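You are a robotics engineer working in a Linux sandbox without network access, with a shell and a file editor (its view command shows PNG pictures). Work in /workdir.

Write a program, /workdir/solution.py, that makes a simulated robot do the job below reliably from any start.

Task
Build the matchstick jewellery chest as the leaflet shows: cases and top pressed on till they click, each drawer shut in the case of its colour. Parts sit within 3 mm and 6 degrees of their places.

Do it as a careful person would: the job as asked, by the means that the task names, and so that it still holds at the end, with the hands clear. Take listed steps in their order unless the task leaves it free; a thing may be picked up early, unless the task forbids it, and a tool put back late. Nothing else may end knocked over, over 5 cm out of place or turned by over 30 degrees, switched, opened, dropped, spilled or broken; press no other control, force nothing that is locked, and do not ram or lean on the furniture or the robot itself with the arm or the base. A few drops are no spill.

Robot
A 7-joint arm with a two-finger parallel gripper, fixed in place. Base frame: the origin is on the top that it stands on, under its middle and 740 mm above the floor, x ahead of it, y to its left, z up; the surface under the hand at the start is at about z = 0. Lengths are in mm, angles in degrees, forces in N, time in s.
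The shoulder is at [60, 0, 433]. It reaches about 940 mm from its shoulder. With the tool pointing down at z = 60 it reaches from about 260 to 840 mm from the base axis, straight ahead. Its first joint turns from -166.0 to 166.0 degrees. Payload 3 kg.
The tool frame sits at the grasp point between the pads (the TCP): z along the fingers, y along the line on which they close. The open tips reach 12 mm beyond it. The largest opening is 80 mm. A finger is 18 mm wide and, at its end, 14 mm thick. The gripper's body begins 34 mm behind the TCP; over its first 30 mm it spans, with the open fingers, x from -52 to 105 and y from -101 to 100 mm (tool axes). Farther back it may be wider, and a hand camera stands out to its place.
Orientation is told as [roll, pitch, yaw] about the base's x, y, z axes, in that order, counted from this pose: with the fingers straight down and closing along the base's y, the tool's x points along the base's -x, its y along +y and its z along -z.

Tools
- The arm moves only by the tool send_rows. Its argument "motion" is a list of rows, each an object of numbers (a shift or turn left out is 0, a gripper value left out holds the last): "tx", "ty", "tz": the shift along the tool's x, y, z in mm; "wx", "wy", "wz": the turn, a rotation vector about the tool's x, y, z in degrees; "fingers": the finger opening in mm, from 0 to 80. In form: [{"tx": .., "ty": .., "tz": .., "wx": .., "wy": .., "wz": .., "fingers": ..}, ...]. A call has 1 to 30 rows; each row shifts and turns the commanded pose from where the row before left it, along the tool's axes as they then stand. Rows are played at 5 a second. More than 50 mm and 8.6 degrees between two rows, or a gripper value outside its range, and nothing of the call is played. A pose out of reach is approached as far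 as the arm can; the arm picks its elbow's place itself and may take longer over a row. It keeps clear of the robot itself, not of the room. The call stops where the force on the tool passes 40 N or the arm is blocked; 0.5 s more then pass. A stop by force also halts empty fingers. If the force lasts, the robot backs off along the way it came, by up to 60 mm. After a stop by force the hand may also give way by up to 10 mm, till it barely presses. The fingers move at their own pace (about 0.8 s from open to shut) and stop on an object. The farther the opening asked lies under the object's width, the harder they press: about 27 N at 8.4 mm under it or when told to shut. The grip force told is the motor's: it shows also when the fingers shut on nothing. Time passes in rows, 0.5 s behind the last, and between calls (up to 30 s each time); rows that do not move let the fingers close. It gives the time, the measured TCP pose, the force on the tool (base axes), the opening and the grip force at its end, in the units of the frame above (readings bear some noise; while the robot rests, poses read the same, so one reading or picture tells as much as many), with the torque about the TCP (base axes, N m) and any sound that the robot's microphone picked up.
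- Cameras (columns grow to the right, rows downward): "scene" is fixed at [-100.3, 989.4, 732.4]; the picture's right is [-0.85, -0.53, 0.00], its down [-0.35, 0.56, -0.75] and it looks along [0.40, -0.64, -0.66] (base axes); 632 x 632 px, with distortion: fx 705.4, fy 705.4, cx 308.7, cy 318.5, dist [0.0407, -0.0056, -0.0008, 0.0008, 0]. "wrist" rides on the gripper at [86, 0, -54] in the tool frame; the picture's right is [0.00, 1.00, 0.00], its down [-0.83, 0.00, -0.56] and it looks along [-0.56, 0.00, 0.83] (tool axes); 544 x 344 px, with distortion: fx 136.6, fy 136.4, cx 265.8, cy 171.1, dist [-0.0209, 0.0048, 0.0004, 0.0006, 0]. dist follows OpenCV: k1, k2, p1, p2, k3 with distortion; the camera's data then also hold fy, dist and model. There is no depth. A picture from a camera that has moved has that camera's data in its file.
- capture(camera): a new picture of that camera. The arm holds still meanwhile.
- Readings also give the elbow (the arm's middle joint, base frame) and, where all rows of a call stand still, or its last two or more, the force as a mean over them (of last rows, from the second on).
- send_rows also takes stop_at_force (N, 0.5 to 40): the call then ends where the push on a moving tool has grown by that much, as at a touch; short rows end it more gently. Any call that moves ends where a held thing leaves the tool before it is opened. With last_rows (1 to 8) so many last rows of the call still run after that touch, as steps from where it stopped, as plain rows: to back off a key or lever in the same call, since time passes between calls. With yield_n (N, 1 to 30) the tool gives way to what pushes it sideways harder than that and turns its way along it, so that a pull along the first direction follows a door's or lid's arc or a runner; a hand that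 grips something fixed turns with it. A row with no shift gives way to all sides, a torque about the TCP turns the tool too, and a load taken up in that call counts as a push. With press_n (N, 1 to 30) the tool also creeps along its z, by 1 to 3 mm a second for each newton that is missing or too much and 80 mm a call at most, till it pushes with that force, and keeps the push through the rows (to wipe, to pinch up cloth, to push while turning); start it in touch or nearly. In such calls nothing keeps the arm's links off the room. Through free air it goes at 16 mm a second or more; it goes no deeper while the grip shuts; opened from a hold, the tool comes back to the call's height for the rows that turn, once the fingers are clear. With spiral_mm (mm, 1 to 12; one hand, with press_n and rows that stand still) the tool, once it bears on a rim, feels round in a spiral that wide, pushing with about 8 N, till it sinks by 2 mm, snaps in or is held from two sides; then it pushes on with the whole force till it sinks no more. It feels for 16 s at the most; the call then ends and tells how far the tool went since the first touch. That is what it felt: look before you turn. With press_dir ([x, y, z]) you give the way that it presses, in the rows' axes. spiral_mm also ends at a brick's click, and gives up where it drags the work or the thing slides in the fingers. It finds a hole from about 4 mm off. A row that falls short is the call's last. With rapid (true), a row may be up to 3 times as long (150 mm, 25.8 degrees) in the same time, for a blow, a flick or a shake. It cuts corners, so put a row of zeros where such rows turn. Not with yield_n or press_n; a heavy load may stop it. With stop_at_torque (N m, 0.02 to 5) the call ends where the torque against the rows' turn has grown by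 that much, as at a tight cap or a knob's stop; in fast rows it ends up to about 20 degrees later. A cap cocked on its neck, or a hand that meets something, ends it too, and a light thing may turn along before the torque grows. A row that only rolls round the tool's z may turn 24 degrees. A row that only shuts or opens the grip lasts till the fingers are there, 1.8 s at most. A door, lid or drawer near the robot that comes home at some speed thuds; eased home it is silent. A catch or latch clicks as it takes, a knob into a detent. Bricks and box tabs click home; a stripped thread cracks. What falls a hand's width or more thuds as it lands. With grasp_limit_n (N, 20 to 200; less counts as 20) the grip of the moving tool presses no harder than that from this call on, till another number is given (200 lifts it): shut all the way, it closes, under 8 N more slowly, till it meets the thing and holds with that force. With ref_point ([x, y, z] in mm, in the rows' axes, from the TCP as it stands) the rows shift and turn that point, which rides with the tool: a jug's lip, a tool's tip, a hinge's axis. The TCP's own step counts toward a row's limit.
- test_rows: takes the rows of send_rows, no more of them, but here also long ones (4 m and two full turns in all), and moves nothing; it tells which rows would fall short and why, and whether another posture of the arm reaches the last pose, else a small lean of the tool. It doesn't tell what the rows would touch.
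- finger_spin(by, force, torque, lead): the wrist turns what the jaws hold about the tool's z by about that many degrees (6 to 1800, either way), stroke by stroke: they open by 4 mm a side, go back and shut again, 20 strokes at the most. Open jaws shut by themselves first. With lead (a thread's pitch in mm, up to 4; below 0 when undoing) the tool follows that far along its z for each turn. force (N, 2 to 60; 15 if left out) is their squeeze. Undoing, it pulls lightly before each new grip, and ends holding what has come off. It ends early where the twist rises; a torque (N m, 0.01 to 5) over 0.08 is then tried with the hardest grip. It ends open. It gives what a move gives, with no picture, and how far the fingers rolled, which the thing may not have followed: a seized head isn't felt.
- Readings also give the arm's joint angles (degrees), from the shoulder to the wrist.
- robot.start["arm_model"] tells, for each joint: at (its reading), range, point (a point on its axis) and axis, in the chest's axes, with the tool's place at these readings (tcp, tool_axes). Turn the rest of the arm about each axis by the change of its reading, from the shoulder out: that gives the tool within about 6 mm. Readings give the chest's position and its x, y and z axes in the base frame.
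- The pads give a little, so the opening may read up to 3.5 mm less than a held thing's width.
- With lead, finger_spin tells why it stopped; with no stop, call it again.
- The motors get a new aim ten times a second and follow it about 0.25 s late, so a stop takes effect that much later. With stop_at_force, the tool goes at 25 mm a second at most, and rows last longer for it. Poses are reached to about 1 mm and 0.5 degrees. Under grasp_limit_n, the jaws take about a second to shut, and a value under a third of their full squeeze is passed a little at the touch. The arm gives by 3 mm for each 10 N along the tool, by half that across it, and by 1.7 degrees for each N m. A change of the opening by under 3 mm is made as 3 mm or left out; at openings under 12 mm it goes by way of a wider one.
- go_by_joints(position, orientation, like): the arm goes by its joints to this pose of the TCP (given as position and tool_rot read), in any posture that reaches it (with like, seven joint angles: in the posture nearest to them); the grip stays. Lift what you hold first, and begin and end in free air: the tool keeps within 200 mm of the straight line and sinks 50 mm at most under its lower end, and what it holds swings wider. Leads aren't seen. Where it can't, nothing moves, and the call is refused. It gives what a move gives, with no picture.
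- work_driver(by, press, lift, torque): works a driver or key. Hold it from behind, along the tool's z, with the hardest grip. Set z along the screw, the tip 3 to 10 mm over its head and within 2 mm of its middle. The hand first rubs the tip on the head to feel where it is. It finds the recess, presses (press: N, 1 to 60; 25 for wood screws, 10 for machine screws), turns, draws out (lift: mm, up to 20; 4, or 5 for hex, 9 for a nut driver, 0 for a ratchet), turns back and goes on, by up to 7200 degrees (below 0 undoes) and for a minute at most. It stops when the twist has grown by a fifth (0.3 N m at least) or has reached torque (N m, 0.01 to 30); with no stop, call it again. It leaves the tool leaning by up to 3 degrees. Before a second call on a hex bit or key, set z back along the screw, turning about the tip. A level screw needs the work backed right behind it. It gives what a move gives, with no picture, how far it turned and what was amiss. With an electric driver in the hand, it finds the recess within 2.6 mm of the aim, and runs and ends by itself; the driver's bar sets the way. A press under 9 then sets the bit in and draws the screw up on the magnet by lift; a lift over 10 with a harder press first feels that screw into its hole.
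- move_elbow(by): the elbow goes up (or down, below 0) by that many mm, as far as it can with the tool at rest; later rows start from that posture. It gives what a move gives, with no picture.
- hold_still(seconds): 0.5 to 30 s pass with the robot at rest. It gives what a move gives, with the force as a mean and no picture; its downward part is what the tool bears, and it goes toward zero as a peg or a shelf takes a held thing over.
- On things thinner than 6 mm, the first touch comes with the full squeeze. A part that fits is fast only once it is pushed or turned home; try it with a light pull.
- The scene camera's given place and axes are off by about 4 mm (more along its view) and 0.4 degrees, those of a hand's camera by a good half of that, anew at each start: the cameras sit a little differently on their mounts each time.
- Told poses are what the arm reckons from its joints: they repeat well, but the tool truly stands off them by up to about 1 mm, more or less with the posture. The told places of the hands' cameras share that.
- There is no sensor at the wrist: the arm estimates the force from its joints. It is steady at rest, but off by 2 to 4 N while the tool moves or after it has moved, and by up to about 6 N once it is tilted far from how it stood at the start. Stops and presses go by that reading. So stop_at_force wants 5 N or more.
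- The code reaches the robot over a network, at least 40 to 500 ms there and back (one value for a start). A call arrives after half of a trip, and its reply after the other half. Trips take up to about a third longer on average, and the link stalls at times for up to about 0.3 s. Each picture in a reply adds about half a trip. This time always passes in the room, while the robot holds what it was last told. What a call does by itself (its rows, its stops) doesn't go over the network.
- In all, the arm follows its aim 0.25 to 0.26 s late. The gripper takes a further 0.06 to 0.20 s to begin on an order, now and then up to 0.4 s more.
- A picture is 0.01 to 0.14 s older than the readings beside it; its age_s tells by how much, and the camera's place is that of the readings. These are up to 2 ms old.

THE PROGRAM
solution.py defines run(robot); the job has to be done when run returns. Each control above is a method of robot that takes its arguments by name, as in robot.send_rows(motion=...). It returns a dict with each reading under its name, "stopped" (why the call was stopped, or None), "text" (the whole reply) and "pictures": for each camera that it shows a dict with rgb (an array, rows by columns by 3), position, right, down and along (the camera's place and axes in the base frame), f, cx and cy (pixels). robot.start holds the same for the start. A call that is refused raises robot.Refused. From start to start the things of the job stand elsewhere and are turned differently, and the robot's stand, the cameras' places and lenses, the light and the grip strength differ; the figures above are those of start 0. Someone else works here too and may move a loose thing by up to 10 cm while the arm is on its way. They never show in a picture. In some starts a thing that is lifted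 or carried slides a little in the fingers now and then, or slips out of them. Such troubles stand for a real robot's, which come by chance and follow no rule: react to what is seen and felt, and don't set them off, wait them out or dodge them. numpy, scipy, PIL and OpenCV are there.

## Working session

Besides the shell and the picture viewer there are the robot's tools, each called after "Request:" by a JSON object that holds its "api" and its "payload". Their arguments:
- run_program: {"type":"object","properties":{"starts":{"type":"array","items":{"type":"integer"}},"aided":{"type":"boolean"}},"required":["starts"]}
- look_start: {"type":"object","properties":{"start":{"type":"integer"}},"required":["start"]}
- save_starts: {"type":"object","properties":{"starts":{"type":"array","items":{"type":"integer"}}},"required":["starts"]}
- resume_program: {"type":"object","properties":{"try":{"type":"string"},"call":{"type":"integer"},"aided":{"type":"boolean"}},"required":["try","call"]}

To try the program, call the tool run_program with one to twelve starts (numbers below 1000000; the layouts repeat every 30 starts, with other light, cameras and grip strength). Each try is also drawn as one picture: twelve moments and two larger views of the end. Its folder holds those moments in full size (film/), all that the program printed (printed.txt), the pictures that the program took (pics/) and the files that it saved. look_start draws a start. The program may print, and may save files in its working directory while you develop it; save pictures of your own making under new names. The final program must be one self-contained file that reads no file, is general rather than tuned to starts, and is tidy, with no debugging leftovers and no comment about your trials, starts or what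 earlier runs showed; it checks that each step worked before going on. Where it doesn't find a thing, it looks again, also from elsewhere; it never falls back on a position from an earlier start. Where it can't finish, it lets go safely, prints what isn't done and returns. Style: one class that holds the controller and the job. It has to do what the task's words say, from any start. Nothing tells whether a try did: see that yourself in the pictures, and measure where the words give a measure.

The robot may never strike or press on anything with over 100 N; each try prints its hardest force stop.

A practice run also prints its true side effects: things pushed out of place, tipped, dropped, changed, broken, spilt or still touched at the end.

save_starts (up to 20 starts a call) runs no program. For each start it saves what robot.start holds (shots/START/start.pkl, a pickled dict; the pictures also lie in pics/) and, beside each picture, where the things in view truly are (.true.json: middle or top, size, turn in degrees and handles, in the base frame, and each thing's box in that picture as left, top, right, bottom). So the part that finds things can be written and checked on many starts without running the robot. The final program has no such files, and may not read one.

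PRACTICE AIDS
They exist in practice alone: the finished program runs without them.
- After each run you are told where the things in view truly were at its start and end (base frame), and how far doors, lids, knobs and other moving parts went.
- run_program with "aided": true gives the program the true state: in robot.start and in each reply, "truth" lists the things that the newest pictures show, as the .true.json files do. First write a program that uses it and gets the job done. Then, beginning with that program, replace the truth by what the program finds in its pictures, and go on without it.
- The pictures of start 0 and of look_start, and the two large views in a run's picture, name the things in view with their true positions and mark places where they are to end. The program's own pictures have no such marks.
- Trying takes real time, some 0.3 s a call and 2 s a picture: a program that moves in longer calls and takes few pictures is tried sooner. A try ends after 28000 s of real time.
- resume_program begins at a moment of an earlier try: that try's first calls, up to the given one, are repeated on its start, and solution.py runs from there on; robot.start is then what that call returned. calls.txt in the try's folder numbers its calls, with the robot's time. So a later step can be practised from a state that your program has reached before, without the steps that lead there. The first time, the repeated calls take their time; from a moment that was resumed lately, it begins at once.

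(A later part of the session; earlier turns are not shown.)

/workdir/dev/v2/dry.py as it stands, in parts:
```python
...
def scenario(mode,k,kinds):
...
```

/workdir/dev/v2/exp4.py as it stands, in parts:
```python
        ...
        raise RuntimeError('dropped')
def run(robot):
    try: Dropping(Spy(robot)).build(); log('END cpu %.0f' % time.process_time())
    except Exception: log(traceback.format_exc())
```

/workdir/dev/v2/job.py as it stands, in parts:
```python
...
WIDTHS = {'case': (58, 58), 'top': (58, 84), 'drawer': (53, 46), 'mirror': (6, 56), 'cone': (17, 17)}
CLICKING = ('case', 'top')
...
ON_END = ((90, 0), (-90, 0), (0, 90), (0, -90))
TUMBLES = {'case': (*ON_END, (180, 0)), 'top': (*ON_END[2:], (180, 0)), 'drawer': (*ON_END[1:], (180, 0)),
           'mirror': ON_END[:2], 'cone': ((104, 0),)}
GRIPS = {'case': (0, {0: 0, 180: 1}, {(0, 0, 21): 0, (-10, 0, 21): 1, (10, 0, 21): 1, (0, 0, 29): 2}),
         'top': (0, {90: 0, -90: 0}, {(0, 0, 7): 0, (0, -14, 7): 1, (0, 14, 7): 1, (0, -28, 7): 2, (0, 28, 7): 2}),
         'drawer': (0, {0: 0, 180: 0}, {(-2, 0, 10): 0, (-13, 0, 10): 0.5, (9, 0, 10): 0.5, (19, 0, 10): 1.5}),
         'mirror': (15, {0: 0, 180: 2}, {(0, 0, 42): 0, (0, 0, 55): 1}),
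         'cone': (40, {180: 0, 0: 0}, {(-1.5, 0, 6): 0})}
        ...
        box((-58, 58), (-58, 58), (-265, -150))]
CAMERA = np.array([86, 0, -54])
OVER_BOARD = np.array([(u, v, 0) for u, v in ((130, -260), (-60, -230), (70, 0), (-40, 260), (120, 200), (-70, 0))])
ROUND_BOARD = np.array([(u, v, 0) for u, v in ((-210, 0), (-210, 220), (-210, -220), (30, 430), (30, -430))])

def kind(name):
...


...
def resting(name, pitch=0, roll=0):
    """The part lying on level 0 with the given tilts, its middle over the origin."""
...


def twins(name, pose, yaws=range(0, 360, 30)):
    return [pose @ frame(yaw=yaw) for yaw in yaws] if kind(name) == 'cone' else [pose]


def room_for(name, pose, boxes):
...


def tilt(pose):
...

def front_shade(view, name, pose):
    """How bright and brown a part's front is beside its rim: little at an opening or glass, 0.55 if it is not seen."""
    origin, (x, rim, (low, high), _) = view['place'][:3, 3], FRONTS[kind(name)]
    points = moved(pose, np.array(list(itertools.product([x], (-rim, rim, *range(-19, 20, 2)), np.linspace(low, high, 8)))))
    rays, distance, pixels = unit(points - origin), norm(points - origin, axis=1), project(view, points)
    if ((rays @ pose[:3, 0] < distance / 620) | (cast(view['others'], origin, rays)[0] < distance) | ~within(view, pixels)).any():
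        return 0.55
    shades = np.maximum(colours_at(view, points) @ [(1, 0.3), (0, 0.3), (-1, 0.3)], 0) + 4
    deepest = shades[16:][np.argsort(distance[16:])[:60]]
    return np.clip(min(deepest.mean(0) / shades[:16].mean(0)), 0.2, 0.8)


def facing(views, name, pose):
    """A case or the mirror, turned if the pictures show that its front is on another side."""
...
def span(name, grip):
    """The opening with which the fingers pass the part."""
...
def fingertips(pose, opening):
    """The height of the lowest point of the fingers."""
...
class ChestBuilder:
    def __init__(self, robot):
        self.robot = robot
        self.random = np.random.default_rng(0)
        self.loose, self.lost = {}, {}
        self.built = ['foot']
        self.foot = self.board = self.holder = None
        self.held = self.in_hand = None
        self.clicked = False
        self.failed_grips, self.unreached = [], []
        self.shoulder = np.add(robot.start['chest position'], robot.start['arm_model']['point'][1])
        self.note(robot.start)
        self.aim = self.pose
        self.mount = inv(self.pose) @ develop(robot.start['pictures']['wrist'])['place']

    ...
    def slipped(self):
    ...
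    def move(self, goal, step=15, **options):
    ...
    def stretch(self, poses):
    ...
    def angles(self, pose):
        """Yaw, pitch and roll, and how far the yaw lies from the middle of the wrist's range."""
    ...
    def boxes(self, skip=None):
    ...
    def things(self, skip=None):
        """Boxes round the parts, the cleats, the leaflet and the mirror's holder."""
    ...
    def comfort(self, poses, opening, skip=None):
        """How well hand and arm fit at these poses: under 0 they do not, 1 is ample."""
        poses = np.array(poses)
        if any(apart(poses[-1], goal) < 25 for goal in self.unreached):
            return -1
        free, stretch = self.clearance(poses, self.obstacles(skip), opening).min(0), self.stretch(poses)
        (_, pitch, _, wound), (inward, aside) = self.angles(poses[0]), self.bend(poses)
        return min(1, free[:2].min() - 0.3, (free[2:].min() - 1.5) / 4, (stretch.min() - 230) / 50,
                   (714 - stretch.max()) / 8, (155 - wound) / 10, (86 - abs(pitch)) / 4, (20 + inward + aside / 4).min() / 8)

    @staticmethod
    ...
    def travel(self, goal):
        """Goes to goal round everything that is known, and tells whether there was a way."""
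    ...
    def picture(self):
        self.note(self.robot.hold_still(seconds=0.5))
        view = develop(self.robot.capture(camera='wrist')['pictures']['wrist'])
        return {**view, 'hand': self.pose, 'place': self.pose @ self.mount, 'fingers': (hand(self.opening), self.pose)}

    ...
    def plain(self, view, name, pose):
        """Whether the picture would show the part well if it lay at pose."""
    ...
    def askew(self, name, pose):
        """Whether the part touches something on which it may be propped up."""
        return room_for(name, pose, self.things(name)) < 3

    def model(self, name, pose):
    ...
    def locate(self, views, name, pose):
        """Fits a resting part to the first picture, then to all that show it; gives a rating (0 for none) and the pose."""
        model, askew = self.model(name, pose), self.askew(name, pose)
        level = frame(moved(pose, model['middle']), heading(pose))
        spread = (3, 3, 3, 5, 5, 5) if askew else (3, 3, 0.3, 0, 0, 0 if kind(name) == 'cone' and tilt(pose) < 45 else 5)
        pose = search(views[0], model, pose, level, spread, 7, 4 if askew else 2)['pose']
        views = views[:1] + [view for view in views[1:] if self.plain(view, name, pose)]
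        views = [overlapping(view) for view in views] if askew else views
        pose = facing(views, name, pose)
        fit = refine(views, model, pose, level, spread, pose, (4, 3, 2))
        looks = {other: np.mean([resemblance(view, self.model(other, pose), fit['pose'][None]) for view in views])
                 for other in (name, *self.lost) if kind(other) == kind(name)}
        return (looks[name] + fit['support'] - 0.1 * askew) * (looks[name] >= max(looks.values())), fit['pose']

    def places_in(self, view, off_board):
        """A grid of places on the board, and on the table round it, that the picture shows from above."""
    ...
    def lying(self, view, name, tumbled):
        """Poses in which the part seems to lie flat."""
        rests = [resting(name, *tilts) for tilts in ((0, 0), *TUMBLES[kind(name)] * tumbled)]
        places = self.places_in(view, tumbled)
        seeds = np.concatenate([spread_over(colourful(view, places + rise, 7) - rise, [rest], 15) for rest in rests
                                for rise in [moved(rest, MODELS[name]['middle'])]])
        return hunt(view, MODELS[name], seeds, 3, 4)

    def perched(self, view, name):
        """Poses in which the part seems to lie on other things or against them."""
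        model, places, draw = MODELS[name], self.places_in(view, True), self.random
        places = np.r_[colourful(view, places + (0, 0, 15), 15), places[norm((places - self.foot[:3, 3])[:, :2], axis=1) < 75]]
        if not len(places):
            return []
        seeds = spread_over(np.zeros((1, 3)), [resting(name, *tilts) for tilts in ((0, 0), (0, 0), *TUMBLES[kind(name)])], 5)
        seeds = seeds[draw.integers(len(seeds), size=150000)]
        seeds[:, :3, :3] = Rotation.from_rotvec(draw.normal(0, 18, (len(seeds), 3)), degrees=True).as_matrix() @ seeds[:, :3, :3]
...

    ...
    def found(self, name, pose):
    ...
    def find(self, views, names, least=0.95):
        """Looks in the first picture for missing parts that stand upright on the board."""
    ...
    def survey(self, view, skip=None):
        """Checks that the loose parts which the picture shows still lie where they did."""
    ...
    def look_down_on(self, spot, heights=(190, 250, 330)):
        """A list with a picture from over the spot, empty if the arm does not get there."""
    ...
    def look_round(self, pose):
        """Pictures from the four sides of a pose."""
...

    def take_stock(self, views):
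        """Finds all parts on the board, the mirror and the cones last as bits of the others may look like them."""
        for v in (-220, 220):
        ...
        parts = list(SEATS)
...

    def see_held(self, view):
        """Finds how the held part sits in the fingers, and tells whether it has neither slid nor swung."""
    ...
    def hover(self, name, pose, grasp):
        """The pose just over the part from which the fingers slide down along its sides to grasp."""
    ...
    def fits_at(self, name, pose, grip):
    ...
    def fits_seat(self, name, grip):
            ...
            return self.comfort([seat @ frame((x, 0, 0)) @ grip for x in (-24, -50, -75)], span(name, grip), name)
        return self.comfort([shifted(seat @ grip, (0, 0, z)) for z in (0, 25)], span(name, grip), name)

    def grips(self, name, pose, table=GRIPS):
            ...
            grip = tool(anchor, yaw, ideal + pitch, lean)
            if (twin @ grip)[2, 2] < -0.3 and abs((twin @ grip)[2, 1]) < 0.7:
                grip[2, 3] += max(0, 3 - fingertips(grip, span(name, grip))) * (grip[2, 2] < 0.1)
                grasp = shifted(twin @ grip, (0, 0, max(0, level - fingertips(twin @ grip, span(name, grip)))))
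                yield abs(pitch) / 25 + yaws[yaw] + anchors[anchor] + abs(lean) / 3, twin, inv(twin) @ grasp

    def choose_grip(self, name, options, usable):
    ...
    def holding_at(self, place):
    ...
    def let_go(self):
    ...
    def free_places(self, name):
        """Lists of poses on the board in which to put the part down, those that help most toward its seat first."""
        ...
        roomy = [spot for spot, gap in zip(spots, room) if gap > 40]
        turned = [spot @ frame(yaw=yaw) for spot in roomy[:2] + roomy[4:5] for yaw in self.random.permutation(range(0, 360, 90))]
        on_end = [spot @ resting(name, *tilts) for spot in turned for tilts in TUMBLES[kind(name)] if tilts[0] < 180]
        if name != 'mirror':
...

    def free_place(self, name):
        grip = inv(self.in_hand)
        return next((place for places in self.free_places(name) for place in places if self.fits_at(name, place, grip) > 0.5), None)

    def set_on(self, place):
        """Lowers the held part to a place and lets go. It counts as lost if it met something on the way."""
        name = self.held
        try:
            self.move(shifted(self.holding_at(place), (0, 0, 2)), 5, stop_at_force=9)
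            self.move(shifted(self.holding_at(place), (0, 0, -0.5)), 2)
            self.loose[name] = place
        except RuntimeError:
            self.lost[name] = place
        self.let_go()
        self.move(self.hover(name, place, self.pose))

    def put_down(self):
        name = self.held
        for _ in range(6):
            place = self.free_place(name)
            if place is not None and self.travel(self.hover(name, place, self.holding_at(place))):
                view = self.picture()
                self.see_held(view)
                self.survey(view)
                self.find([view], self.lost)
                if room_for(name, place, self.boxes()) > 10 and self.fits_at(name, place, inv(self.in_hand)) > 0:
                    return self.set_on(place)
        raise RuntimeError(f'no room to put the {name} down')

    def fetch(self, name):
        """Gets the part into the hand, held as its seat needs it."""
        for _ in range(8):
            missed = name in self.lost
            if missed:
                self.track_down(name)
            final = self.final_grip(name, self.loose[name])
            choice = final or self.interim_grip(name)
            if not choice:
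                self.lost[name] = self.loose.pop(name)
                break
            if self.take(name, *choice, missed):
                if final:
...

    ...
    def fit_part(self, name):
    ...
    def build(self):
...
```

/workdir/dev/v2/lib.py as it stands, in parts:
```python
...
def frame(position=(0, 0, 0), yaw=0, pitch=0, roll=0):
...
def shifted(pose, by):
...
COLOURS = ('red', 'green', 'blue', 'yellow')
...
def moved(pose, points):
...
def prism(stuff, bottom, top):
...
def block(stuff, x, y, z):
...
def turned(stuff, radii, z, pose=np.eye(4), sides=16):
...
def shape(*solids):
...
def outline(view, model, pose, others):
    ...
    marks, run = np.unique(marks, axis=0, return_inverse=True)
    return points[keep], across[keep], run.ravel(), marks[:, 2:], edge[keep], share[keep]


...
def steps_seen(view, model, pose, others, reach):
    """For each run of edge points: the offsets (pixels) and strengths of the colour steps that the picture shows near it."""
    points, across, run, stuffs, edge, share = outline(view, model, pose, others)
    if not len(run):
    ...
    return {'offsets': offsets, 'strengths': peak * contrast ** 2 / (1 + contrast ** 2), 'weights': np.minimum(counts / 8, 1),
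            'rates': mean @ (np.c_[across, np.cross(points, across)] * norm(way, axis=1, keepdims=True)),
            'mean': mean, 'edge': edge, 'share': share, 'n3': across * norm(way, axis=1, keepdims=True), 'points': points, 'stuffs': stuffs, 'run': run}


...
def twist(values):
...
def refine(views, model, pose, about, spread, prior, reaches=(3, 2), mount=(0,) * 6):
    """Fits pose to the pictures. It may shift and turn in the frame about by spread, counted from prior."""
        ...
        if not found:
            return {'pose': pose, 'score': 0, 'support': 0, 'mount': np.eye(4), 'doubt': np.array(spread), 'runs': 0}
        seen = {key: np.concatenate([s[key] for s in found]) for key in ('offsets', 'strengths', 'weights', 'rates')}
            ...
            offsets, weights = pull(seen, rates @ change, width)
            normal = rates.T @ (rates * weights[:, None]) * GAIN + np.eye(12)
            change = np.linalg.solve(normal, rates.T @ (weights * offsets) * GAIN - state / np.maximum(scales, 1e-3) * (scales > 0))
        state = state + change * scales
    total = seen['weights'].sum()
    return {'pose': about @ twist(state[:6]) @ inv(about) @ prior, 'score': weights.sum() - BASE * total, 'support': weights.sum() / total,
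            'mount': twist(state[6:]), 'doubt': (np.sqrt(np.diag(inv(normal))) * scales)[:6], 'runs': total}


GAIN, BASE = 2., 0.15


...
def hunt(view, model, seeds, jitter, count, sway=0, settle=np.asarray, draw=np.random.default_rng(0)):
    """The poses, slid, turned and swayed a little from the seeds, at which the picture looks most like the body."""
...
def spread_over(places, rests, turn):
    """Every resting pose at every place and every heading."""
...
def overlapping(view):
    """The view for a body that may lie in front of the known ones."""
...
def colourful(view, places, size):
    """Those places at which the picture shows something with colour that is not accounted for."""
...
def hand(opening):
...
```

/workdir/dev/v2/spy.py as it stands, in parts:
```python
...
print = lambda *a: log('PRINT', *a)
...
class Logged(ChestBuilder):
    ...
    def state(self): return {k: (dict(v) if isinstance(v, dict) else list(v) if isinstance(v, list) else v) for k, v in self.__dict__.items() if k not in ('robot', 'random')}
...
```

```bash
cd /workdir/dev/v2; cp job.py job_036.py; cp vis.py vis_036.py; cp models.py models_param.py
cat /workdir/runs/03[1-6]_*/log.txt /workdir/runs/028_*/log.txt | grep '^take [a-z]* [a-z\[]' | grep -v stock | sed -E 's/^take ([a-z ]+) \[([^]]*)\] \[([^]]*)\].*/\1|\3/' | awk -F'|' '{split($2,a," "); if (a[2]<-15) print $1, a[1], a[2], a[3], a[4]}' | sort | uniq -c | sort -k1,1nr | head -50; cat dry.py | head -130
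```

```text
      3 blue drawer 15.6 -40.9 -42.5 132.9
      2 blue drawer 25.7 -47.8 -49.6 126.4
      1 blue drawer 13.1 -41.4 -36.2 133.5
      1 green case 0.1 -20. 0. 113.1
      1 green case 180. -20. 0. 64.4
      1 mirror 78.9 -28.6 32.3 3.7
      1 mirror 98.8 -41.7 20.3 17.8
      1 red case 186.4 -30. -0. 84.1
      1 red case 205.1 -30. 0. 101.2
      1 red case 205.3 -30. 0. 101.1
      1 red case 205.4 -40. 0. 99.5
      1 red case 266.4 -20. 0. 142.3
      1 yellow case 0.2 -20. 7. 117.5
"""Kinematic dry runs: dry.py MODE N [kinds]   MODE: std | moved | upright | tumbled"""
import sys,time,pickle,collections,traceback
from lib import *
np.set_printoptions(suppress=True,precision=0,linewidth=200)
LAY={'A':(0,(287,425),0),'B':(2,(287,475),0),'C':(15,(287,375),0),'D':(10,(237,425),0),'E':(1,(503,168),-45),'F':(9,(475,-187),-90)}
STD={'red case':(-50,280),'green case':(80,160),'blue case':(-50,160),'yellow case':(80,280),'red drawer':(47,-245),'green drawer':(-53,-145),'blue drawer':(-53,-245),'yellow drawer':(47,-145),'top':(138,-160),'mirror':(142,0),'left cone':(138,-250),'right cone':(138,-305)}
import glob
def start(n): return pickle.load(open(glob.glob('/workdir/shots/%d/start.pkl'%n)[0],'rb'))
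STARTS={k:start(v[0]) for k,v in LAY.items()}
class R:
    Refused=KeyError
    def __init__(s,st): s.start=st; s.b=None
    def test_rows(s,motion):
        q,p=s.b.joints,s.b.aim
        for row in motion:
            n=p@twist(np.array([row[k] for k in ('tx','ty','tz','wx','wy','wz')]))
            for w in blend(p,n,(.25,.5,.75,1)): q=step(q,w)
            p=n
            if short(q,p): s.b.notes.append('t'); return {'text':'fall short'}
        return {'text':''}
    def hold_still(s,seconds): return s.reply()
    def reply(s):
        b=s.b; t=Rotation.from_matrix((b.pose@DOWN)[:3,:3]).as_euler('xyz',degrees=True)
        return {'tool_rot':t,'position':b.pose[:3,3],'ft_force':(0,0,0),'opening':b.opening,'joint angles':b.joints,'text':'','stopped':None}
    def move_elbow(s,by):
        b=s.b
        for sg in (1,-1):
            prev=None
            for _ in range(60):
                q0=b.joints; n=np.linalg.svd(jac(q0,b.pose)[0])[2][-1]; n=n*sg*np.sign(n[0]) if prev is None else n*np.sign(n@prev); prev=n
                q=step(q0+3*n,b.pose)
                if fk(q)[2][3,2]<fk(q0)[2][3,2]+0.02 or (q<=LO).any() or (q>=HI).any(): break
                b.joints=q
        return s.reply()
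AM=STARTS['A']['arm_model']; LO,HI=np.array(AM['range']).T
def fk(q):
    link,ax,pt=frame((0,0,433.2)),[],[]
    for a,p,d in zip(np.array(AM['axis']),np.array(AM['point']),q-np.array(AM['at'])):
        t=cv2.Rodrigues(np.radians(d)*a)[0]; link=link@np.r_[np.c_[t,p-t@p],[(0,0,0,1)]]; ax.append(link[:3,:3]@a); pt.append(moved(link,p))
    return link@np.r_[np.r_[AM['tool_axes'],[AM['tcp']]].T,[(0,0,0,1)]],np.array(ax),np.array(pt)
def jac(q,pose):
    here,ax,pt=fk(q)
    return np.c_[np.radians(np.cross(ax,here[:3,3]-pt)),ax].T,np.r_[(pose-here)[:3,3],here[:3,:3]@turn_between(here,pose)]
def step(q,pose):
    for _ in range(3):
        J,e=jac(q,pose); d=np.linalg.pinv(J)@e; out=(q+d<LO)|(q+d>HI)
        if out.any():
            fix=np.where(out,np.clip(q+d,LO,HI)-q,0); d=fix+np.linalg.pinv(J*~out,1e-3)@(e-J@fix)
        q=np.clip(q+d*min(1,20/np.abs(d).max()),LO,HI)
    return q
def short(q,pose): return np.abs(jac(q,pose)[1]).max()>2
class Dry(ChestBuilder):
    def __init__(s,lay):
        r=R(STARTS[lay]); super().__init__(r); r.b=s; _,xy,yaw=LAY[lay]
        s.board=s.foot=frame((*xy,27),yaw); s.holder=s.board@frame((142,0,0)); s.world={n:s.board@frame((*p,0)) for n,p in STD.items()}; s.notes=[]; s.rows=0; s.takes=0
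    def play(s,rows,**o):
        lo,hi=np.array(s.robot.start['arm_model']['range']).T
        for row in rows:
            s.rows+=1
            if 'fingers' in row:
                s.opening=row['fingers'] or (s.target or 0)
            elif row:
                s.pose=s.pose@twist(np.array([row[k] for k in ('tx','ty','tz','wx','wy','wz')])); s.joints=step(s.joints,s.pose)
                if short(s.joints,s.pose): s.notes.append('LIMIT %s'%s.joints); s.aim=s.pose; raise RuntimeError('limit')
    target=None
    def picture(s): return {'x':1}
    def setting(s,v,*n): return v
    def locate(s,views,name,pose): return 1,pose
    def survey(s,v,skip=None): pass
    def shows(s,*a): return True
    def track_down(s,n): s.find(0,[n])
    def find(s,views,names,least=0):
        for n in list(names):
            if n in s.lost: s.loose[n]=s.lost.pop(n)
    def see_held(s,v): return True
    def see_chest(s,v): return s.foot
    def see_placed(s,n): return np.eye(4)
    def push_down(s,f,free): s.nudge((0,0,-DEPTHS[kind(s.held)]-1.5)) if f==7 else 0; s.clicked=kind(s.held) in CLICKING
    def take(s,name,*a):
        s.target=width(name,a[1]); s.takes+=1
        if s.takes>(25 if len(s.world_names)>1 else 7): raise OSError('loop')
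        try: return super().take(name,*a)
        finally: s.target=None
    def travel(s,goal):
        r=super().travel(goal)
        if abs(s.joints[4])-s.joints[5]>85: s.notes.append('awk%s'%s.joints[4:6])
        if not r: s.notes.append('noway%s%s'%(moved(inv(s.board),goal[:3,3]),np.array(s.angles(goal))[:2]))
        return r
def scenario(mode,k,kinds):
    g=np.random.default_rng(k); lay='AAABCDDEF'[k%9] if mode!='std' else 'ABCDEF'[k%6]; b=Dry(lay); b.random=g; names=list(SEATS)[1:]
    if mode=='std': b.loose=dict(b.world); return b,names,lay
    name=g.choice([n for n in names if kind(n) in kinds]); i=names.index(name); b.built+=names[:i]; b.loose={n:b.world[n] for n in names[i+1:]}
    for _ in range(1000):
        tl=(0,0)
        if mode=='moved':
            a=g.uniform(0,7); p=np.array(STD[name])+g.uniform(50,100)*np.array([np.cos(a),np.sin(a)]); yaw=g.uniform(-6,6)
        else:
            p=np.array(STD[name])*g.uniform(0,1)+g.normal(0,45,2); yaw=g.normal(0,25) if mode=='upright' else g.uniform(0,360)
            if mode=='tumbled': T=TUMBLES[kind(name)]; tl=T[g.integers(len(T))]
        pose=b.board@frame((*p,0),yaw)@resting(name,*tl)
        if -100<p[0]<160 and abs(p[1])<320 and room_for(name,pose,b.obstacles(name)[2:])>(10 if mode=='moved' else 1): break
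    else: return None,None,None
    b.loose[name]=pose; b.opening=60
    b.travel(b.board@(tool((-79,0,130),180,60) if kind(name)=='drawer' else tool((0,0,260 if i>8 else 190),0,0))); b.notes=[]; b.rows=0
    return b,[name],'%s %s at %s yaw %.0f tilt %s room %.0f'%(lay,name,p,yaw,tl,room_for(name,pose,b.obstacles(name)[2:]))
if __name__=='__main__':
    mode=sys.argv[1]; ks=eval(sys.argv[2]); ks=range(ks) if isinstance(ks,int) else ks; kinds=sys.argv[3].split(',') if len(sys.argv)>3 else list(WIDTHS); tot=collections.Counter(); T=[]
    import lib; 
    for k in ks:
        b,names,txt=scenario(mode,k,kinds)
        if b is None: continue
        b.world_names=names; lib.print=lambda t: b.notes.append(t[9:]); t=time.time()
        try:
            for n in names: b.fit_part(n)
            ok=True
        except (RuntimeError,OSError) as e: ok=False; b.notes.append(str(e))
        tot[kind(names[0]),ok]+=1; T.append(time.time()-t); tot['takes',b.takes]+=1
        if not ok or mode=='std' or any(n not in 'st' for n in b.notes): print(k,'ok' if ok else 'FAIL',txt,'takes',b.takes,'rows',b.rows,'%.0fs'%T[-1],str(dict(collections.Counter(b.notes)))[:170],flush=True)
    print(sorted(tot.items()),'time med %.1f max %.1f'%(np.median(T),max(T)))
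```

```bash
cd /workdir/dev/v2
cat > models.py <<'EOF'
from vis import *
# ---- the things: x points to the back of the chest, z up from a part's underside


def case_shape(colour):
    return shape(block('sticks', 28.8, 29, (0, 26.7)), block('dark', (-28.82, -20), 23.7, (7.7, 26.7)),
                 block(colour, 28.8, 29, (26.7, 29.9)), block('wood', 23.5, 23.5, (29.9, 32.8)),
                 block('wood', 24.5, 24.5, (-0.02, 0)))


def drawer_shape(colour):
    return shape(block('pale', (-21.7, 23.6), 21.1, (0, 2)), block('felt', (-21.7, 23.6), 21.1, (2, 4)),
                 *(block('pale', (-24, 26.8), (21.1 * side, 23.3 * side), (0, 18.7)) for side in (-1, 1)),
                 block('pale', (23.6, 26.8), 21.1, (0, 18.7)), block('pale', (-24, -21.7), 21.1, (0, 18.7)),
                 block('sticks', (-26.6, -24), 23.3, (0, 15.5)), block(colour, (-26.6, -24), 23.3, (15.5, 18.5)),
                 turned(colour, (5.7, 5.7), (31.1, 39.3), frame((0, 0, 9.9), pitch=-90), 12))


def hand_shape(opening):
    def section(side, inner, outer, z):
        low, high = sorted((side * (opening / 2 + inner), side * (opening / 2 + outer)))
        return np.array([(-9.5, low, z), (9.5, low, z), (9.5, high, z), (-9.5, high, z)], float)

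    links = (((0, 15, -4), (0, 15, 12.5)), ((14, 27, -18), (6, 15, -4)), ((10, 27, -34), (10, 27, -18)))
    return shape(block('hand', (-60, 19), 104, (-100, -33)),
                 *(prism('hand', section(side, *near), section(side, *far)) for side in (-1, 1) for near, far in links))


MODELS = {
    'board': shape(block('mat', (-119.4, 179.1), 339.1, (-0.02, 0)), block('sticks', (-119.4, 179.1), 339.1, (-19, -0.02))),
    'cleats': shape(*(block('wood', (45.5 * side, 56.9 * side), 30.7, (0, 8.9)) for side in (-1, 1)),
                    *(block('wood', 26.9, (52.2 * side, 64.1 * side), (0, 8.9)) for side in (-1, 1))),
    'holder': shape(block('wood', 9.5, 33.2, (0, 9))),
    'foot': shape(block('sticks', 44.8, 52.05, (0, 10)), block('red', 44.8, 52.05, (10, 13.4)),
                  block('brown', 42.3, 49.6, (10, 13.42)), block('wood', 23.6, 23.6, (10, 16.45))),
    'top': shape(block('sticks', 28.8, 41.9, (0, 10.1)), block('red', 28.8, 41.9, (10.1, 14.6)),
                 block('brown', 26.1, 39.8, (10, 14.62)), block('dark', (16.6, 23), 28.6, (10, 14.64)),
                 *(turned('wood', (2.6, 2.6), (10, 24.3), frame((-11.15, y, 0)), 8) for y in (-27.1, 27.1))),
    'mirror': shape(block('wood', (0, 3), 27.8, (0, 61.3)), block('wood', (-3, 0), 27.8, (0, 62.2)),
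                    block('red', (-3, -0.5), 27.8, (62.2, 65)), block('glass', (-3.02, 0), 21.85, (20.4, 51.9))),
    **{side + ' cone': shape(turned('wood', (8.7, 8.7), (0, 10.1)), turned('wood', (8.7, 2.5), (10.1, 33.6)))
       for side in ('left', 'right')},
    **{colour + ' case': case_shape(colour) for colour in COLOURS},
    **{colour + ' drawer': drawer_shape(colour) for colour in COLOURS}}
MODELS['stand'] = shape(*MODELS['mirror']['solids'], *MODELS['holder']['solids'])
MODELS['nest'] = shape(*MODELS['cleats']['solids'], *MODELS['foot']['solids'])
MODELS['bench'] = shape(*MODELS['nest']['solids'], *MODELS['board']['solids'])

EOF
cat > make.py <<'EOF'
import sys
geo=open('geo.py').read(); vis=open('vis.py').read().split('\n',2)[2]; mod=open('models.py').read().split('\n',1)[1]
out=geo.rstrip('\n')+'\n\n'+vis.rstrip('\n')+'\n\n\n'+mod+open('job.py').read()
open('lib.py','w').write(out)
open('/workdir/solution.py','w').write(out+''.join(open(f).read() for f in sys.argv[1:]))
EOF
python - <<'EOF'
import re
def sub(s,a,b):
    assert s.count(a)==1,(s.count(a),a); return s.replace(a,b)
v=open('vis.py').read()
v=sub(v,"run.ravel(), marks[:, 2:], edge[keep], share[keep]","run.ravel(), marks[:, 2:]")
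v=sub(v,"points, across, run, stuffs, edge, share = outline","points, across, run, stuffs = outline")
v=sub(v,""" * norm(way, axis=1, keepdims=True)),
            'mean': mean, 'edge': edge, 'share': share, 'n3': across * norm(way, axis=1, keepdims=True), 'points': points, 'stuffs': stuffs, 'run': run}""",""" * norm(way, axis=1, keepdims=True))}""")
v=sub(v,", 'mount': np.eye(4), 'doubt': np.array(spread), 'runs': 0}",", 'mount': np.eye(4)}")
v=sub(v,"normal = rates.T @ (rates * weights[:, None]) * GAIN + np.eye(12)","normal = 2 * rates.T @ (rates * weights[:, None]) + np.eye(12)")
v=sub(v,"rates.T @ (weights * offsets) * GAIN -","2 * rates.T @ (weights * offsets) -")
v=sub(v,"""    return {'pose': about @ twist(state[:6]) @ inv(about) @ prior, 'score': weights.sum() - BASE * total, 'support': weights.sum() / total,
            'mount': twist(state[6:]), 'doubt': (np.sqrt(np.diag(inv(normal))) * scales)[:6], 'runs': total}


GAIN, BASE = 2., 0.15
""","""    return {'pose': about @ twist(state[:6]) @ inv(about) @ prior, 'mount': twist(state[6:]),
            'score': weights.sum() - 0.15 * total, 'support': weights.sum() / total}
""")
open('vis.py','w').write(v)

j=open('job.py').read()
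j=sub(j,"(hand(self.opening), self.pose)","(hand_shape(self.opening), self.pose)")
j=sub(j,"""TUMBLES = {'case': (*ON_END, (180, 0)), 'top': (*ON_END[2:], (180, 0)), 'drawer': (*ON_END[1:], (180, 0)),
           'mirror': ON_END[:2], 'cone': ((104, 0),)}
""","""STEADY_ENDS = {'case': ON_END, 'top': ON_END[2:], 'drawer': ON_END[1:], 'mirror': ON_END[:2], 'cone': ((104, 0),)}
TUMBLES = {'case': (*ON_END, (180, 0)), 'top': (*ON_END, (166, 0)), 'drawer': (*ON_END[1:], (180, 0)),
           'mirror': ON_END, 'cone': ((104, 0),)}
""")
j=sub(j,"for tilts in TUMBLES[kind(name)] if tilts[0] < 180]","for tilts in STEADY_ENDS[kind(name)]]")
# comfort: camera under the hand, near the robot's body
j=sub(j,"(155 - wound) / 10,","(155 - wound + min(0, pitch) * 0.7) / 10,")
j=sub(j,"""        return min(1, free[:2].min() - 0.3, (free[2:].min() - 1.5) / 4, (stretch.min() - 230) / 50,
                   (714 - stretch.max()) / 8, (155 - wound + min(0, pitch) * 0.7) / 10, (86 - abs(pitch)) / 4, (20 + inward + aside / 4).min() / 8)
""","""        return min(1, free[:2].min() - 0.3, (free[2:].min() - 1.5) / 4, (stretch.min() - 230) / 50, (714 - stretch.max()) / 8,
                   (155 - wound + 0.7 * min(0, pitch)) / 10, (86 - abs(pitch)) / 4, (20 + inward + aside / 4).min() / 8)
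""")
j=sub(j,"""        \"\"\"Whether the part touches something on which it may be propped up.\"\"\"
        return room_for(name, pose, self.things(name)) < 3
""","""        \"\"\"Whether the part does not lie flat, or touches something on which it may be propped up.\"\"\"
        flat = any(abs(tilt(pose) - tilt(rest)) < 1 for rest in rests(name))
        return not flat or room_for(name, pose, self.things(name)) < 3
""")
j=sub(j,"""def twins(name,""","""def rests(name):
    \"\"\"The ways in which the part may lie, upright first.\"\"\"
    return [resting(name, *tilts) for tilts in ((0, 0), *TUMBLES[kind(name)])]


def twins(name,""")
j=sub(j,"""        rests = [resting(name, *tilts) for tilts in ((0, 0), *TUMBLES[kind(name)] * tumbled)]
        places = self.places_in(view, tumbled)
        seeds = np.concatenate([spread_over(colourful(view, places + rise, 7) - rise, [rest], 15) for rest in rests
                                for rise in [moved(rest, MODELS[name]['middle'])]])
        return hunt(view, MODELS[name], seeds, 3, 4)
""","""        places, seeds = self.places_in(view, tumbled), []
        for rest in rests(name)[:None if tumbled else 1]:
            rise = moved(rest, MODELS[name]['middle'])
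            seeds.append(spread_over(colourful(view, places + rise, 7) - rise, [rest], 15))
        return hunt(view, MODELS[name], np.concatenate(seeds), 3, 4)
""")
j=sub(j,"[resting(name, *tilts) for tilts in ((0, 0), (0, 0), *TUMBLES[kind(name)])], 5)","[resting(name), *rests(name)], 5)")
j=sub(j,"""        views = views[:1] + [view for view in views[1:] if self.plain(view, name, pose)]
        views = [overlapping(view) for view in views] if askew else views
        pose = facing(views, name, pose)
        fit = refine(views, model, pose, level, spread, pose, (4, 3, 2))
""","""        views = views[:1] + [view for view in views[1:] if self.plain(view, name, pose)]
        pose = facing(views, name, pose)
        fit = refine(views, model, pose, level, spread, pose, (4, 3, 2))
        views += [overlapping(view) for view in views if askew]
""")
j=sub(j,"- 0.1 * askew)","- 0.07 * askew)")
a=j.index("    def track_down"); b=j.index("    def take_stock")
j=j[:a]+'''    def examine(self, hint):
        """Looks at a likely find from all sides. Keeps the missing parts that are surely there, and gives the other finds."""
        views = self.look_round(hint)
        while finds := self.finds(views, self.lost, True, len(views)):
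            rating, pose, name = finds[0]
            if rating < 1.15 or not beside(pose, [hint]):
                break
            self.found(name, pose)
        return finds

    def track_down(self, name):
        """Looks for a part that fell or was moved, and for all others that are missing, as they may be in the way."""
        last, examined, doubtful = self.lost[name][:3, 3], [], []
        for spot in sorted([last, *moved(self.board, np.r_[OVER_BOARD, ROUND_BOARD])], key=lambda spot: norm((spot - last)[:2])):
            hints = self.finds(self.look_down_on(spot), self.lost, True)
            while hints := [(rating, pose, which) for rating, pose, which in hints
                            if rating > 0.75 and which in self.lost and not beside(pose, examined)]:
                examined.append(hints[0][1])
                finds = self.examine(examined[-1])
                doubtful += [(rating - 0.15 * beside(pose, self.failed_grips), pose) for rating, pose, which in finds
                             if rating > 0.88 and which == name and beside(pose, examined[-1:])]
                hints = finds + hints
            if not self.lost:
                return
        if name in self.lost and doubtful:
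            self.found(name, max(doubtful, key=lambda find: find[0])[1])
        if name in self.lost:
            raise RuntimeError(f'the {name} is not in sight')

'''+j[b:]
j=sub(j,"""def front_shade(""","""def beside(pose, others):
    return any(norm((pose - other)[:3, 3]) < 45 for other in others)


def front_shade(""")
j=sub(j,"""        return self.comfort([shifted(seat @ grip, (0, 0, z)) for z in (0, 25)], span(name, grip), name)
""","""        if kind(name) in CLICKING and grip[2, 2] > -0.74:
            return -1
        return self.comfort([shifted(seat @ grip, (0, 0, z)) for z in (0, 25)], span(name, grip), name)
""")
j=sub(j,"""        self.held = self.in_hand = None
""","""        self.held = self.in_hand = self.taken_from = None
""")
j=sub(j,"""        self.clicked = False
        self.move(hover, 5)
""","""        self.clicked, self.taken_from = False, pose
        self.move(hover, 5)
""")
j=sub(j,"for spot in roomy[:2] + roomy[4:5] for yaw","for spot in roomy[:2] + roomy[4::3] for yaw")
a=j.index("    def free_place(self"); b=j.index("    def fetch")
j=j[:a]+'''    def free_place(self, name):
        grip = inv(self.in_hand)
        places = (place for places in self.free_places(name) for place in places if self.fits_at(name, place, grip) > 0.5)
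        return next(places, self.taken_from)

    def set_on(self, place):
        """Lowers the held part to a place and lets go, unless it meets something well above. Tells whether it let go."""
        name, goal, start = self.held, self.holding_at(place), self.aim
        try:
            self.move(shifted(goal, (0, 0, 2)), 5, stop_at_force=9)
            self.move(shifted(goal, (0, 0, -0.5)), 2)
            self.loose[name] = place
        except RuntimeError:
            if self.pose[2, 3] > goal[2, 3] + 12 or self.slipped():
                self.unreached.append(start)
                self.move(start)
                return False
            self.lost[name] = place
        self.let_go()
        self.move(self.hover(name, place, self.pose))
        return True

    def put_down(self):
        """Puts the held part on a free place, or else back where it was, to be taken otherwise."""
        name = self.held
        for attempt in range(8):
            place = self.free_place(name) if attempt < 6 else self.taken_from
            back = place is self.taken_from
            if back:
                self.failed_grips.append(self.holding_at(place))
            if self.travel(self.hover(name, place, self.holding_at(place))):
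                view = self.picture()
                self.see_held(view)
                self.survey(view)
                self.find([view], self.lost)
                free = room_for(name, place, self.boxes()) > (-5 if back else 10)
                if free and (back or self.fits_at(name, place, inv(self.in_hand)) > 0) and self.set_on(place):
                    return
        raise RuntimeError(f'no room to put the {name} down')

'''+j[b:]
j+='''

def run(robot):
    ChestBuilder(robot).build()
'''
open('job.py','w').write(j)
d=open('dry.py').read().replace("T=TUMBLES[kind(name)]","T=TUMBLES[kind(name)]"); open('dry.py','w').write(d)
EOF
python make.py spy.py exp4.py; export OMP_NUM_THREADS=1; (timeout 550 python dry.py std 6 > /tmp/d1.txt 2>&1 &  timeout 550 python dry.py tumbled 40 > /tmp/d2.txt 2>&1; wait); cat /tmp/d1.txt /tmp/d2.txt | cut -c1-260
```

```text
0 ok A takes 16 rows 1566 25s {}
1 ok B takes 15 rows 1424 20s {}
2 ok C takes 16 rows 1604 21s {}
3 ok D takes 16 rows 1562 20s {}
4 ok E takes 15 rows 1412 20s {}
5 ok F takes 15 rows 1458 19s {}
[(('case', True), 6), (('takes', 15), 3), (('takes', 16), 3)] time med 20.2 max 25.5
3 FAIL B mirror at [87. 22.] yaw 233 tilt (0, 90) room 1 takes 0 rows 40 21s {'no way to take the mirror.': 6, 'the mirror could not be fitted': 1}
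7 FAIL E right cone at [ 111. -314.] yaw 108 tilt (104, 0) room 75 takes 8 rows 442 159s {'loop': 1}
10 FAIL A mirror at [132. -84.] yaw 102 tilt (0, -90) room 41 takes 0 rows 40 19s {'no way to take the mirror.': 6, 'the mirror could not be fitted': 1}
15 FAIL D right cone at [  48. -291.] yaw 206 tilt (104, 0) room 112 takes 8 rows 399 139s {'loop': 1}
```

```bash
cd /workdir/dev/v2; export OMP_NUM_THREADS=1
sed -i "s/'mirror': (15, {0: 0, 180: 2}, /'mirror': (15, {0: 0, 180: 2, 90: 5, -90: 5}, /" job.py; python make.py spy.py exp4.py
cat > t26.py <<'EOF'
from dry import *
import lib
k=int(sys.argv[1]); b,names,txt=scenario('tumbled',k,list(WIDTHS)); print(txt); b.world_names=names
T=b.take; S=b.set_on
def take(name,pose,grip,js):
    print('take',moved(inv(b.board),pose[:3,3]),'tilt %.0f'%tilt(pose),grip[:3,3],'gz',(100*grip[:3,2]),np.array(b.angles(pose@grip)),'%.0f'%time.process_time(),flush=True); return T(name,pose,grip,js)
def seton(place):
    print('  put',moved(inv(b.board),place[:3,3]),'tilt %.0f'%tilt(place),np.array(b.angles(b.holding_at(place))),place is b.taken_from,'%.0f'%time.process_time(),flush=True); return S(place)
b.take=take; b.set_on=seton
try: b.fit_part(names[0]); print('ok',b.notes)
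except Exception as e: print(e,b.notes)
EOF
(timeout 300 python t26.py 7 > /tmp/d1.txt 2>&1; timeout 200 python t26.py 3 >> /tmp/d1.txt 2>&1) & (timeout 300 python t26.py 15 > /tmp/d2.txt 2>&1;  timeout 200 python t26.py 10 >> /tmp/d2.txt 2>&1); wait; cat /tmp/d1.txt /tmp/d2.txt | cut -c1-200
```

```text
E right cone at [ 111. -314.] yaw 108 tilt (104, 0) room 75
take [ 117. -329.   11.] tilt 104 [-9.  0. 15.] gz [ 87.   0. -50.] [63. 44.  0. 19.] 11
  put [-66. 134.  11.] tilt 104 [45. 44.  0. 35.] False 22
take [-66. 134.  11.] tilt 104 [-17.  -9.   9.] gz [ 98.  -0. -17.] [220. -23.  32. 132.] 33
  put [-50. 150.  11.] tilt 104 [-45. -24.   0. 130.] False 43
take [-50. 150.  11.] tilt 104 [-7. -0. 11.] gz [100.  -0.  -0.] [-45. -14.   0. 127.] 54
  put [-50. 150.  11.] tilt 104 [-45. -14.   0. 127.] False 62
take [-50. 150.  11.] tilt 104 [-7. -0. 11.] gz [100.  -0.  -0.] [-45. -14.   0. 127.] 72
  put [-50. 150.  11.] tilt 104 [-45. -14.   0. 127.] False 81
take [-50. 150.  11.] tilt 104 [-7. -0. 11.] gz [100.  -0.  -0.] [-45. -14.   0. 127.] 92
  put [-50. 150.  11.] tilt 104 [-45. -14.   0. 127.] False 101
take [-50. 150.  11.] tilt 104 [-7. -0. 11.] gz [100.  -0.  -0.] [-45. -14.   0. 127.] 113
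  put [-50. 150.  11.] tilt 104 [-45. -14.   0. 127.] False 122
take [-50. 150.  11.] tilt 104 [-7. -0. 11.] gz [100.  -0.  -0.] [-45. -14.   0. 127.] 133
  put [-50. 150.  11.] tilt 104 [-45. -14.   0. 127.] False 142
take [-50. 150.  11.] tilt 104 [-7. -0. 11.] gz [100.  -0.  -0.] [-45. -14.   0. 127.] 153
loop []
B mirror at [87. 22.] yaw 233 tilt (0, 90) room 1
Trouble: no way to take the mirror.
Trouble: no way to take the mirror.
Trouble: no way to take the mirror.
Trouble: no way to take the mirror.
Trouble: no way to take the mirror.
Trouble: no way to take the mirror.
the mirror could not be fitted []
D right cone at [  48. -291.] yaw 206 tilt (104, 0) room 112
take [  63. -284.   11.] tilt 104 [-6.  0.  5.] gz [87. -0. 50.] [26. 16.  0. 49.] 10
  put [-82. 150.  11.] tilt 104 [180.  16.   0.  49.] False 20
take [-82. 150.  11.] tilt 104 [-5.  0.  5.] gz [98. -0. 17.] [180.  -4.   0.  56.] 29
  put [-82. 150.  11.] tilt 104 [180.  -4.   0.  56.] False 37
take [-82. 150.  11.] tilt 104 [-5.  0.  5.] gz [98. -0. 17.] [180.  -4.   0.  56.] 46
  put [-82. 150.  11.] tilt 104 [180.  -4.   0.  56.] False 53
take [-82. 150.  11.] tilt 104 [-5.  0.  5.] gz [98. -0. 17.] [180.  -4.   0.  56.] 62
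  put [-66. 166.  11.] tilt 104 [90. -4.  0. 34.] False 70
take [-66. 166.  11.] tilt 104 [-5.  0.  5.] gz [98. -0. 17.] [90. -4.  0. 34.] 78
  put [-66. 166.  11.] tilt 104 [90. -4.  0. 34.] False 86
take [-66. 166.  11.] tilt 104 [-5.  0.  5.] gz [98. -0. 17.] [90. -4.  0. 34.] 96
  put [-82. 150.  11.] tilt 104 [180.  -4.   0.  56.] False 105
take [-82. 150.  11.] tilt 104 [-5.  0.  5.] gz [98. -0. 17.] [180.  -4.   0.  56.] 114
  put [-82. 150.  11.] tilt 104 [180.  -4.   0.  56.] False 122
take [-82. 150.  11.] tilt 104 [-5.  0.  5.] gz [98. -0. 17.] [180.  -4.   0.  56.] 131
loop []
A mirror at [132. -84.] yaw 102 tilt (0, -90) room 41
take [164. -78.  28.] tilt 90 [ 0.  0. 55.] gz [ -0.  97. -26.] [ 12. -15.  -0.  82.] 4
  put [   0. -210.    0.] tilt 0 [-90.  75.   0. 139.] False 9
take [   0. -210.    0.] tilt 0 [ 0.  0. 42.] gz [-26.   0. -97.] [ 0. 15.  0. 82.] 9
ok []
```

```bash
cd /workdir/dev/v2; export OMP_NUM_THREADS=1
python - <<'EOF'
def sub(s,a,b):
    assert s.count(a)==1,(s.count(a),a); return s.replace(a,b)
j=open('job.py').read()
j=sub(j,"""            if (twin @ grip)[2, 2] < -0.3 and abs((twin @ grip)[2, 1]) < 0.7:
                grip[2, 3] += max(0, 3 - fingertips(grip, span(name, grip))) * (grip[2, 2] < 0.1)
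                grasp = shifted(twin @ grip, (0, 0, max(0, level - fingertips(twin @ grip, span(name, grip)))))
                yield abs(pitch) / 25 + yaws[yaw] + anchors[anchor] + abs(lean) / 3, twin, inv(twin) @ grasp
""","""            if (twin @ grip)[2, 2] > -0.3 or abs((twin @ grip)[2, 1]) > 0.7:
                continue
            for _ in range(2):
                grip[2, 3] += max(0, 3 - fingertips(grip, span(name, grip))) * (grip[2, 2] < 0.1)
                grip[:3, 3] += max(0, level - fingertips(twin @ grip, span(name, grip))) * twin[2, :3]
            if kind(name) != 'cone' or moved(inv(grip), CONE_WAIST)[2] < 12:
                yield abs(pitch) / 25 + yaws[yaw] + anchors[anchor] + abs(lean) / 3, twin, grip
""")
j=sub(j,"CAMERA = np.array([86, 0, -54])\n","CAMERA = np.array([86, 0, -54])\nCONE_WAIST = np.array([0, 0, 7.5])\n")
open('job.py','w').write(j)
EOF
python make.py spy.py exp4.py
(timeout 300 python t26.py 7 > /tmp/d1.txt 2>&1) & (timeout 300 python t26.py 15 > /tmp/d2.txt 2>&1); wait; cat /tmp/d1.txt /tmp/d2.txt | cut -c1-200
```

```text
E right cone at [ 111. -314.] yaw 108 tilt (104, 0) room 75
take [ 117. -329.   11.] tilt 104 [-5.  0.  5.] gz [98. -0. 17.] [-117.   -4.    0.  139.] 4
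  put [-50. 150.  11.] tilt 104 [-45.  -4.   0. 123.] False 8
take [-50. 150.  11.] tilt 104 [-9.  0. 14.] gz [ 98.  -0. -17.] [-45. -24.   0. 131.] 8
ok []
D right cone at [  48. -291.] yaw 206 tilt (104, 0) room 112
take [  63. -284.   11.] tilt 104 [-6.  0.  5.] gz [87. -0. 50.] [26. 16.  0. 49.] 3
  put [-50. 190.  11.] tilt 104 [  0.  16.   0. 119.] False 7
take [-50. 190.  11.] tilt 104 [-9.  0. 14.] gz [ 98.  -0. -17.] [  0. -24.   0. 132.] 7
ok []
```

```bash
cd /workdir/dev/v2; export OMP_NUM_THREADS=1; python make.py spy.py; (timeout 500 python dry.py std 6 > /tmp/d1.txt 2>&1) & (timeout 500 python dry.py tumbled 14 cone,top > /tmp/d2.txt 2>&1); wait; cat /tmp/d1.txt /tmp/d2.txt | cut -c1-250; python -m pyflakes lib.py 2>&1 | head
```

```text
0 ok A takes 16 rows 1566 24s {}
1 ok B takes 15 rows 1424 21s {}
2 ok C takes 16 rows 1604 22s {}
3 ok D takes 16 rows 1562 24s {}
4 ok E takes 15 rows 1412 22s {}
5 ok F takes 15 rows 1458 22s {}
[(('case', True), 6), (('takes', 15), 3), (('takes', 16), 3)] time med 21.8 max 24.5
1 FAIL A left cone at [ 34. -80.] yaw 198 tilt (104, 0) room 2 takes 0 rows 40 25s {'no way to take the left cone.': 6, 'the left cone could not be fitted': 1}
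3 FAIL B right cone at [ 51. -98.] yaw 34 tilt (104, 0) room 16 takes 0 rows 40 22s {'no way to take the right cone.': 6, 'the right cone could not be fitted': 1}
11 FAIL A top at [ 124. -103.] yaw 53 tilt (90, 0) room 34 takes 0 rows 40 0s {'no way to take the top.': 6, 'the top could not be fitted': 1}
[(('cone', False), 2), (('cone', True), 11), (('takes', 0), 3), (('takes', 1), 4), (('takes', 2), 7), (('top', False), 1)] time med 9.5 max 24.9
python3.13: No module named pyflakes
```

Request:
{"api": "run_program", "payload": {"starts": [218,219,220,221,222,223,224,225,226,227,228,229], "aided": true}}

```text
start 218: the simulator could not run this start; take another

start 219: the simulator could not run this start; take another

start 220: the simulator could not run this start; take another

start 221: the simulator could not run this start; take another

start 222: the simulator could not run this start; take another

start 223: the simulator could not run this start; take another

start 224: the program ran to its end; ended at 4234 s after 1559 calls; force stops 0; side effects: none; picture: runs/037_start224/film.png
truly, at the start (base frame, mm): red little drawer middle [328.0, 180.0, 36.0], turned -90.0 degrees; green little drawer middle [228.0, 280.0, 36.0], turned -90.0 degrees; blue little drawer middle [228.0, 180.0, 36.0], turned -90.0 degrees; yellow little drawer middle [328.0, 280.0, 36.0], turned -90.0 degrees; little mirror middle [429.0, 425.0, 60.0], turned -90.0 degrees; ring cone middle [425.0, 175.0, 45.0], turned -90.0 degrees; ring cone middle [425.0, 120.0, 45.0], turned -90.0 degrees; red drawer case middle [237.0, 705.0, 44.0], turned -90.0 degrees; green drawer case middle [367.0, 585.0, 44.0], turned -90.0 degrees; blue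 drawer case middle [237.0, 585.0, 44.0], turned -90.0 degrees; yellow drawer case middle [367.0, 705.0, 44.0], turned -90.0 degrees; chest top middle [425.0, 265.0, 40.0], turned -90.0 degrees; chest foot middle [287.0, 425.0, 36.0], turned -90.0 degrees; drawer work board middle [317.0, 425.0, 19.0], turned -90.0 degrees
truly, at the end (base frame, mm): red little drawer middle [279.0, 425.0, 58.0], turned -90.0 degrees; green little drawer middle [279.0, 424.0, 88.0], turned -90.0 degrees; blue little drawer middle [279.0, 424.0, 118.0], turned -90.0 degrees; yellow little drawer middle [279.0, 424.0, 148.0], turned -90.0 degrees; little mirror middle [371.0, 445.0, 37.0], turned -123.0 degrees; ring cone middle [425.0, 175.0, 45.0], turned -90.0 degrees; ring cone middle [425.0, 120.0, 45.0], turned -90.0 degrees; red drawer case middle [287.0, 425.0, 58.0], turned -90.0 degrees; green drawer case middle [287.0, 425.0, 88.0], turned -90.0 degrees; blue drawer case middle [287.0, 425.0, 118.0], turned -90.0 degrees; yellow drawer case middle [287.0, 425.0, 148.0], turned -90.0 degrees; chest top middle [287.0, 425.0, 174.0], turned -90.0 degrees; chest foot middle [287.0, 425.0, 36.0], turned -90.0 degrees; drawer work board middle [317.0, 425.0, 19.0], turned -90.0 degrees; jewellery chest leaflet middle [594.0, 398.0, 133.0], turned -91.0 degrees

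start 225: the program ran to its end; ended at 2206 s after 966 calls; force stops 1, the hardest at 45 N; side effects: none; picture: runs/037_start225/film.png
truly, at the start (base frame, mm): red little drawer middle [328.0, 130.0, 36.0], turned -90.0 degrees; green little drawer middle [228.0, 230.0, 36.0], turned -90.0 degrees; blue little drawer middle [228.0, 130.0, 36.0], turned -90.0 degrees; yellow little drawer middle [328.0, 230.0, 36.0], turned -90.0 degrees; little mirror middle [429.0, 375.0, 60.0], turned -90.0 degrees; ring cone middle [425.0, 125.0, 45.0], turned -90.0 degrees; ring cone middle [425.0, 70.0, 45.0], turned -90.0 degrees; red drawer case middle [237.0, 655.0, 44.0], turned -90.0 degrees; green drawer case middle [367.0, 535.0, 44.0], turned -90.0 degrees; blue drawer case middle [237.0, 535.0, 44.0], turned -90.0 degrees; yellow drawer case middle [367.0, 655.0, 44.0], turned -90.0 degrees; chest top middle [425.0, 215.0, 40.0], turned -90.0 degrees
truly, at the end (base frame, mm): red little drawer middle [279.0, 375.0, 58.0], turned -90.0 degrees; green little drawer middle [279.0, 375.0, 88.0], turned -90.0 degrees; blue little drawer middle [279.0, 376.0, 118.0], turned -90.0 degrees; yellow little drawer middle [279.0, 376.0, 148.0], turned -90.0 degrees; little mirror middle [306.0, 376.0, 202.0], turned -90.0 degrees; ring cone middle [277.0, 348.0, 194.0], turned 0.0 degrees; ring cone middle [276.0, 402.0, 194.0], turned 106.0 degrees; red drawer case middle [287.0, 375.0, 58.0], turned -90.0 degrees; green drawer case middle [287.0, 375.0, 88.0], turned -90.0 degrees; blue drawer case middle [287.0, 375.0, 118.0], turned -90.0 degrees; yellow drawer case middle [287.0, 375.0, 148.0], turned -90.0 degrees; chest top middle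 [287.0, 375.0, 174.0], turned -90.0 degrees; jewellery chest leaflet middle [588.0, 403.0, 133.0], turned -89.0 degrees; drawer work board middle [317.0, 375.0, 19.0], turned -90.0 degrees; chest foot middle [287.0, 375.0, 36.0], turned -90.0 degrees

start 226: the simulator could not run this start; take another

start 227: the simulator could not run this start; take another

start 228: the simulator could not run this start; take another

start 229: the simulator could not run this start; take another
```

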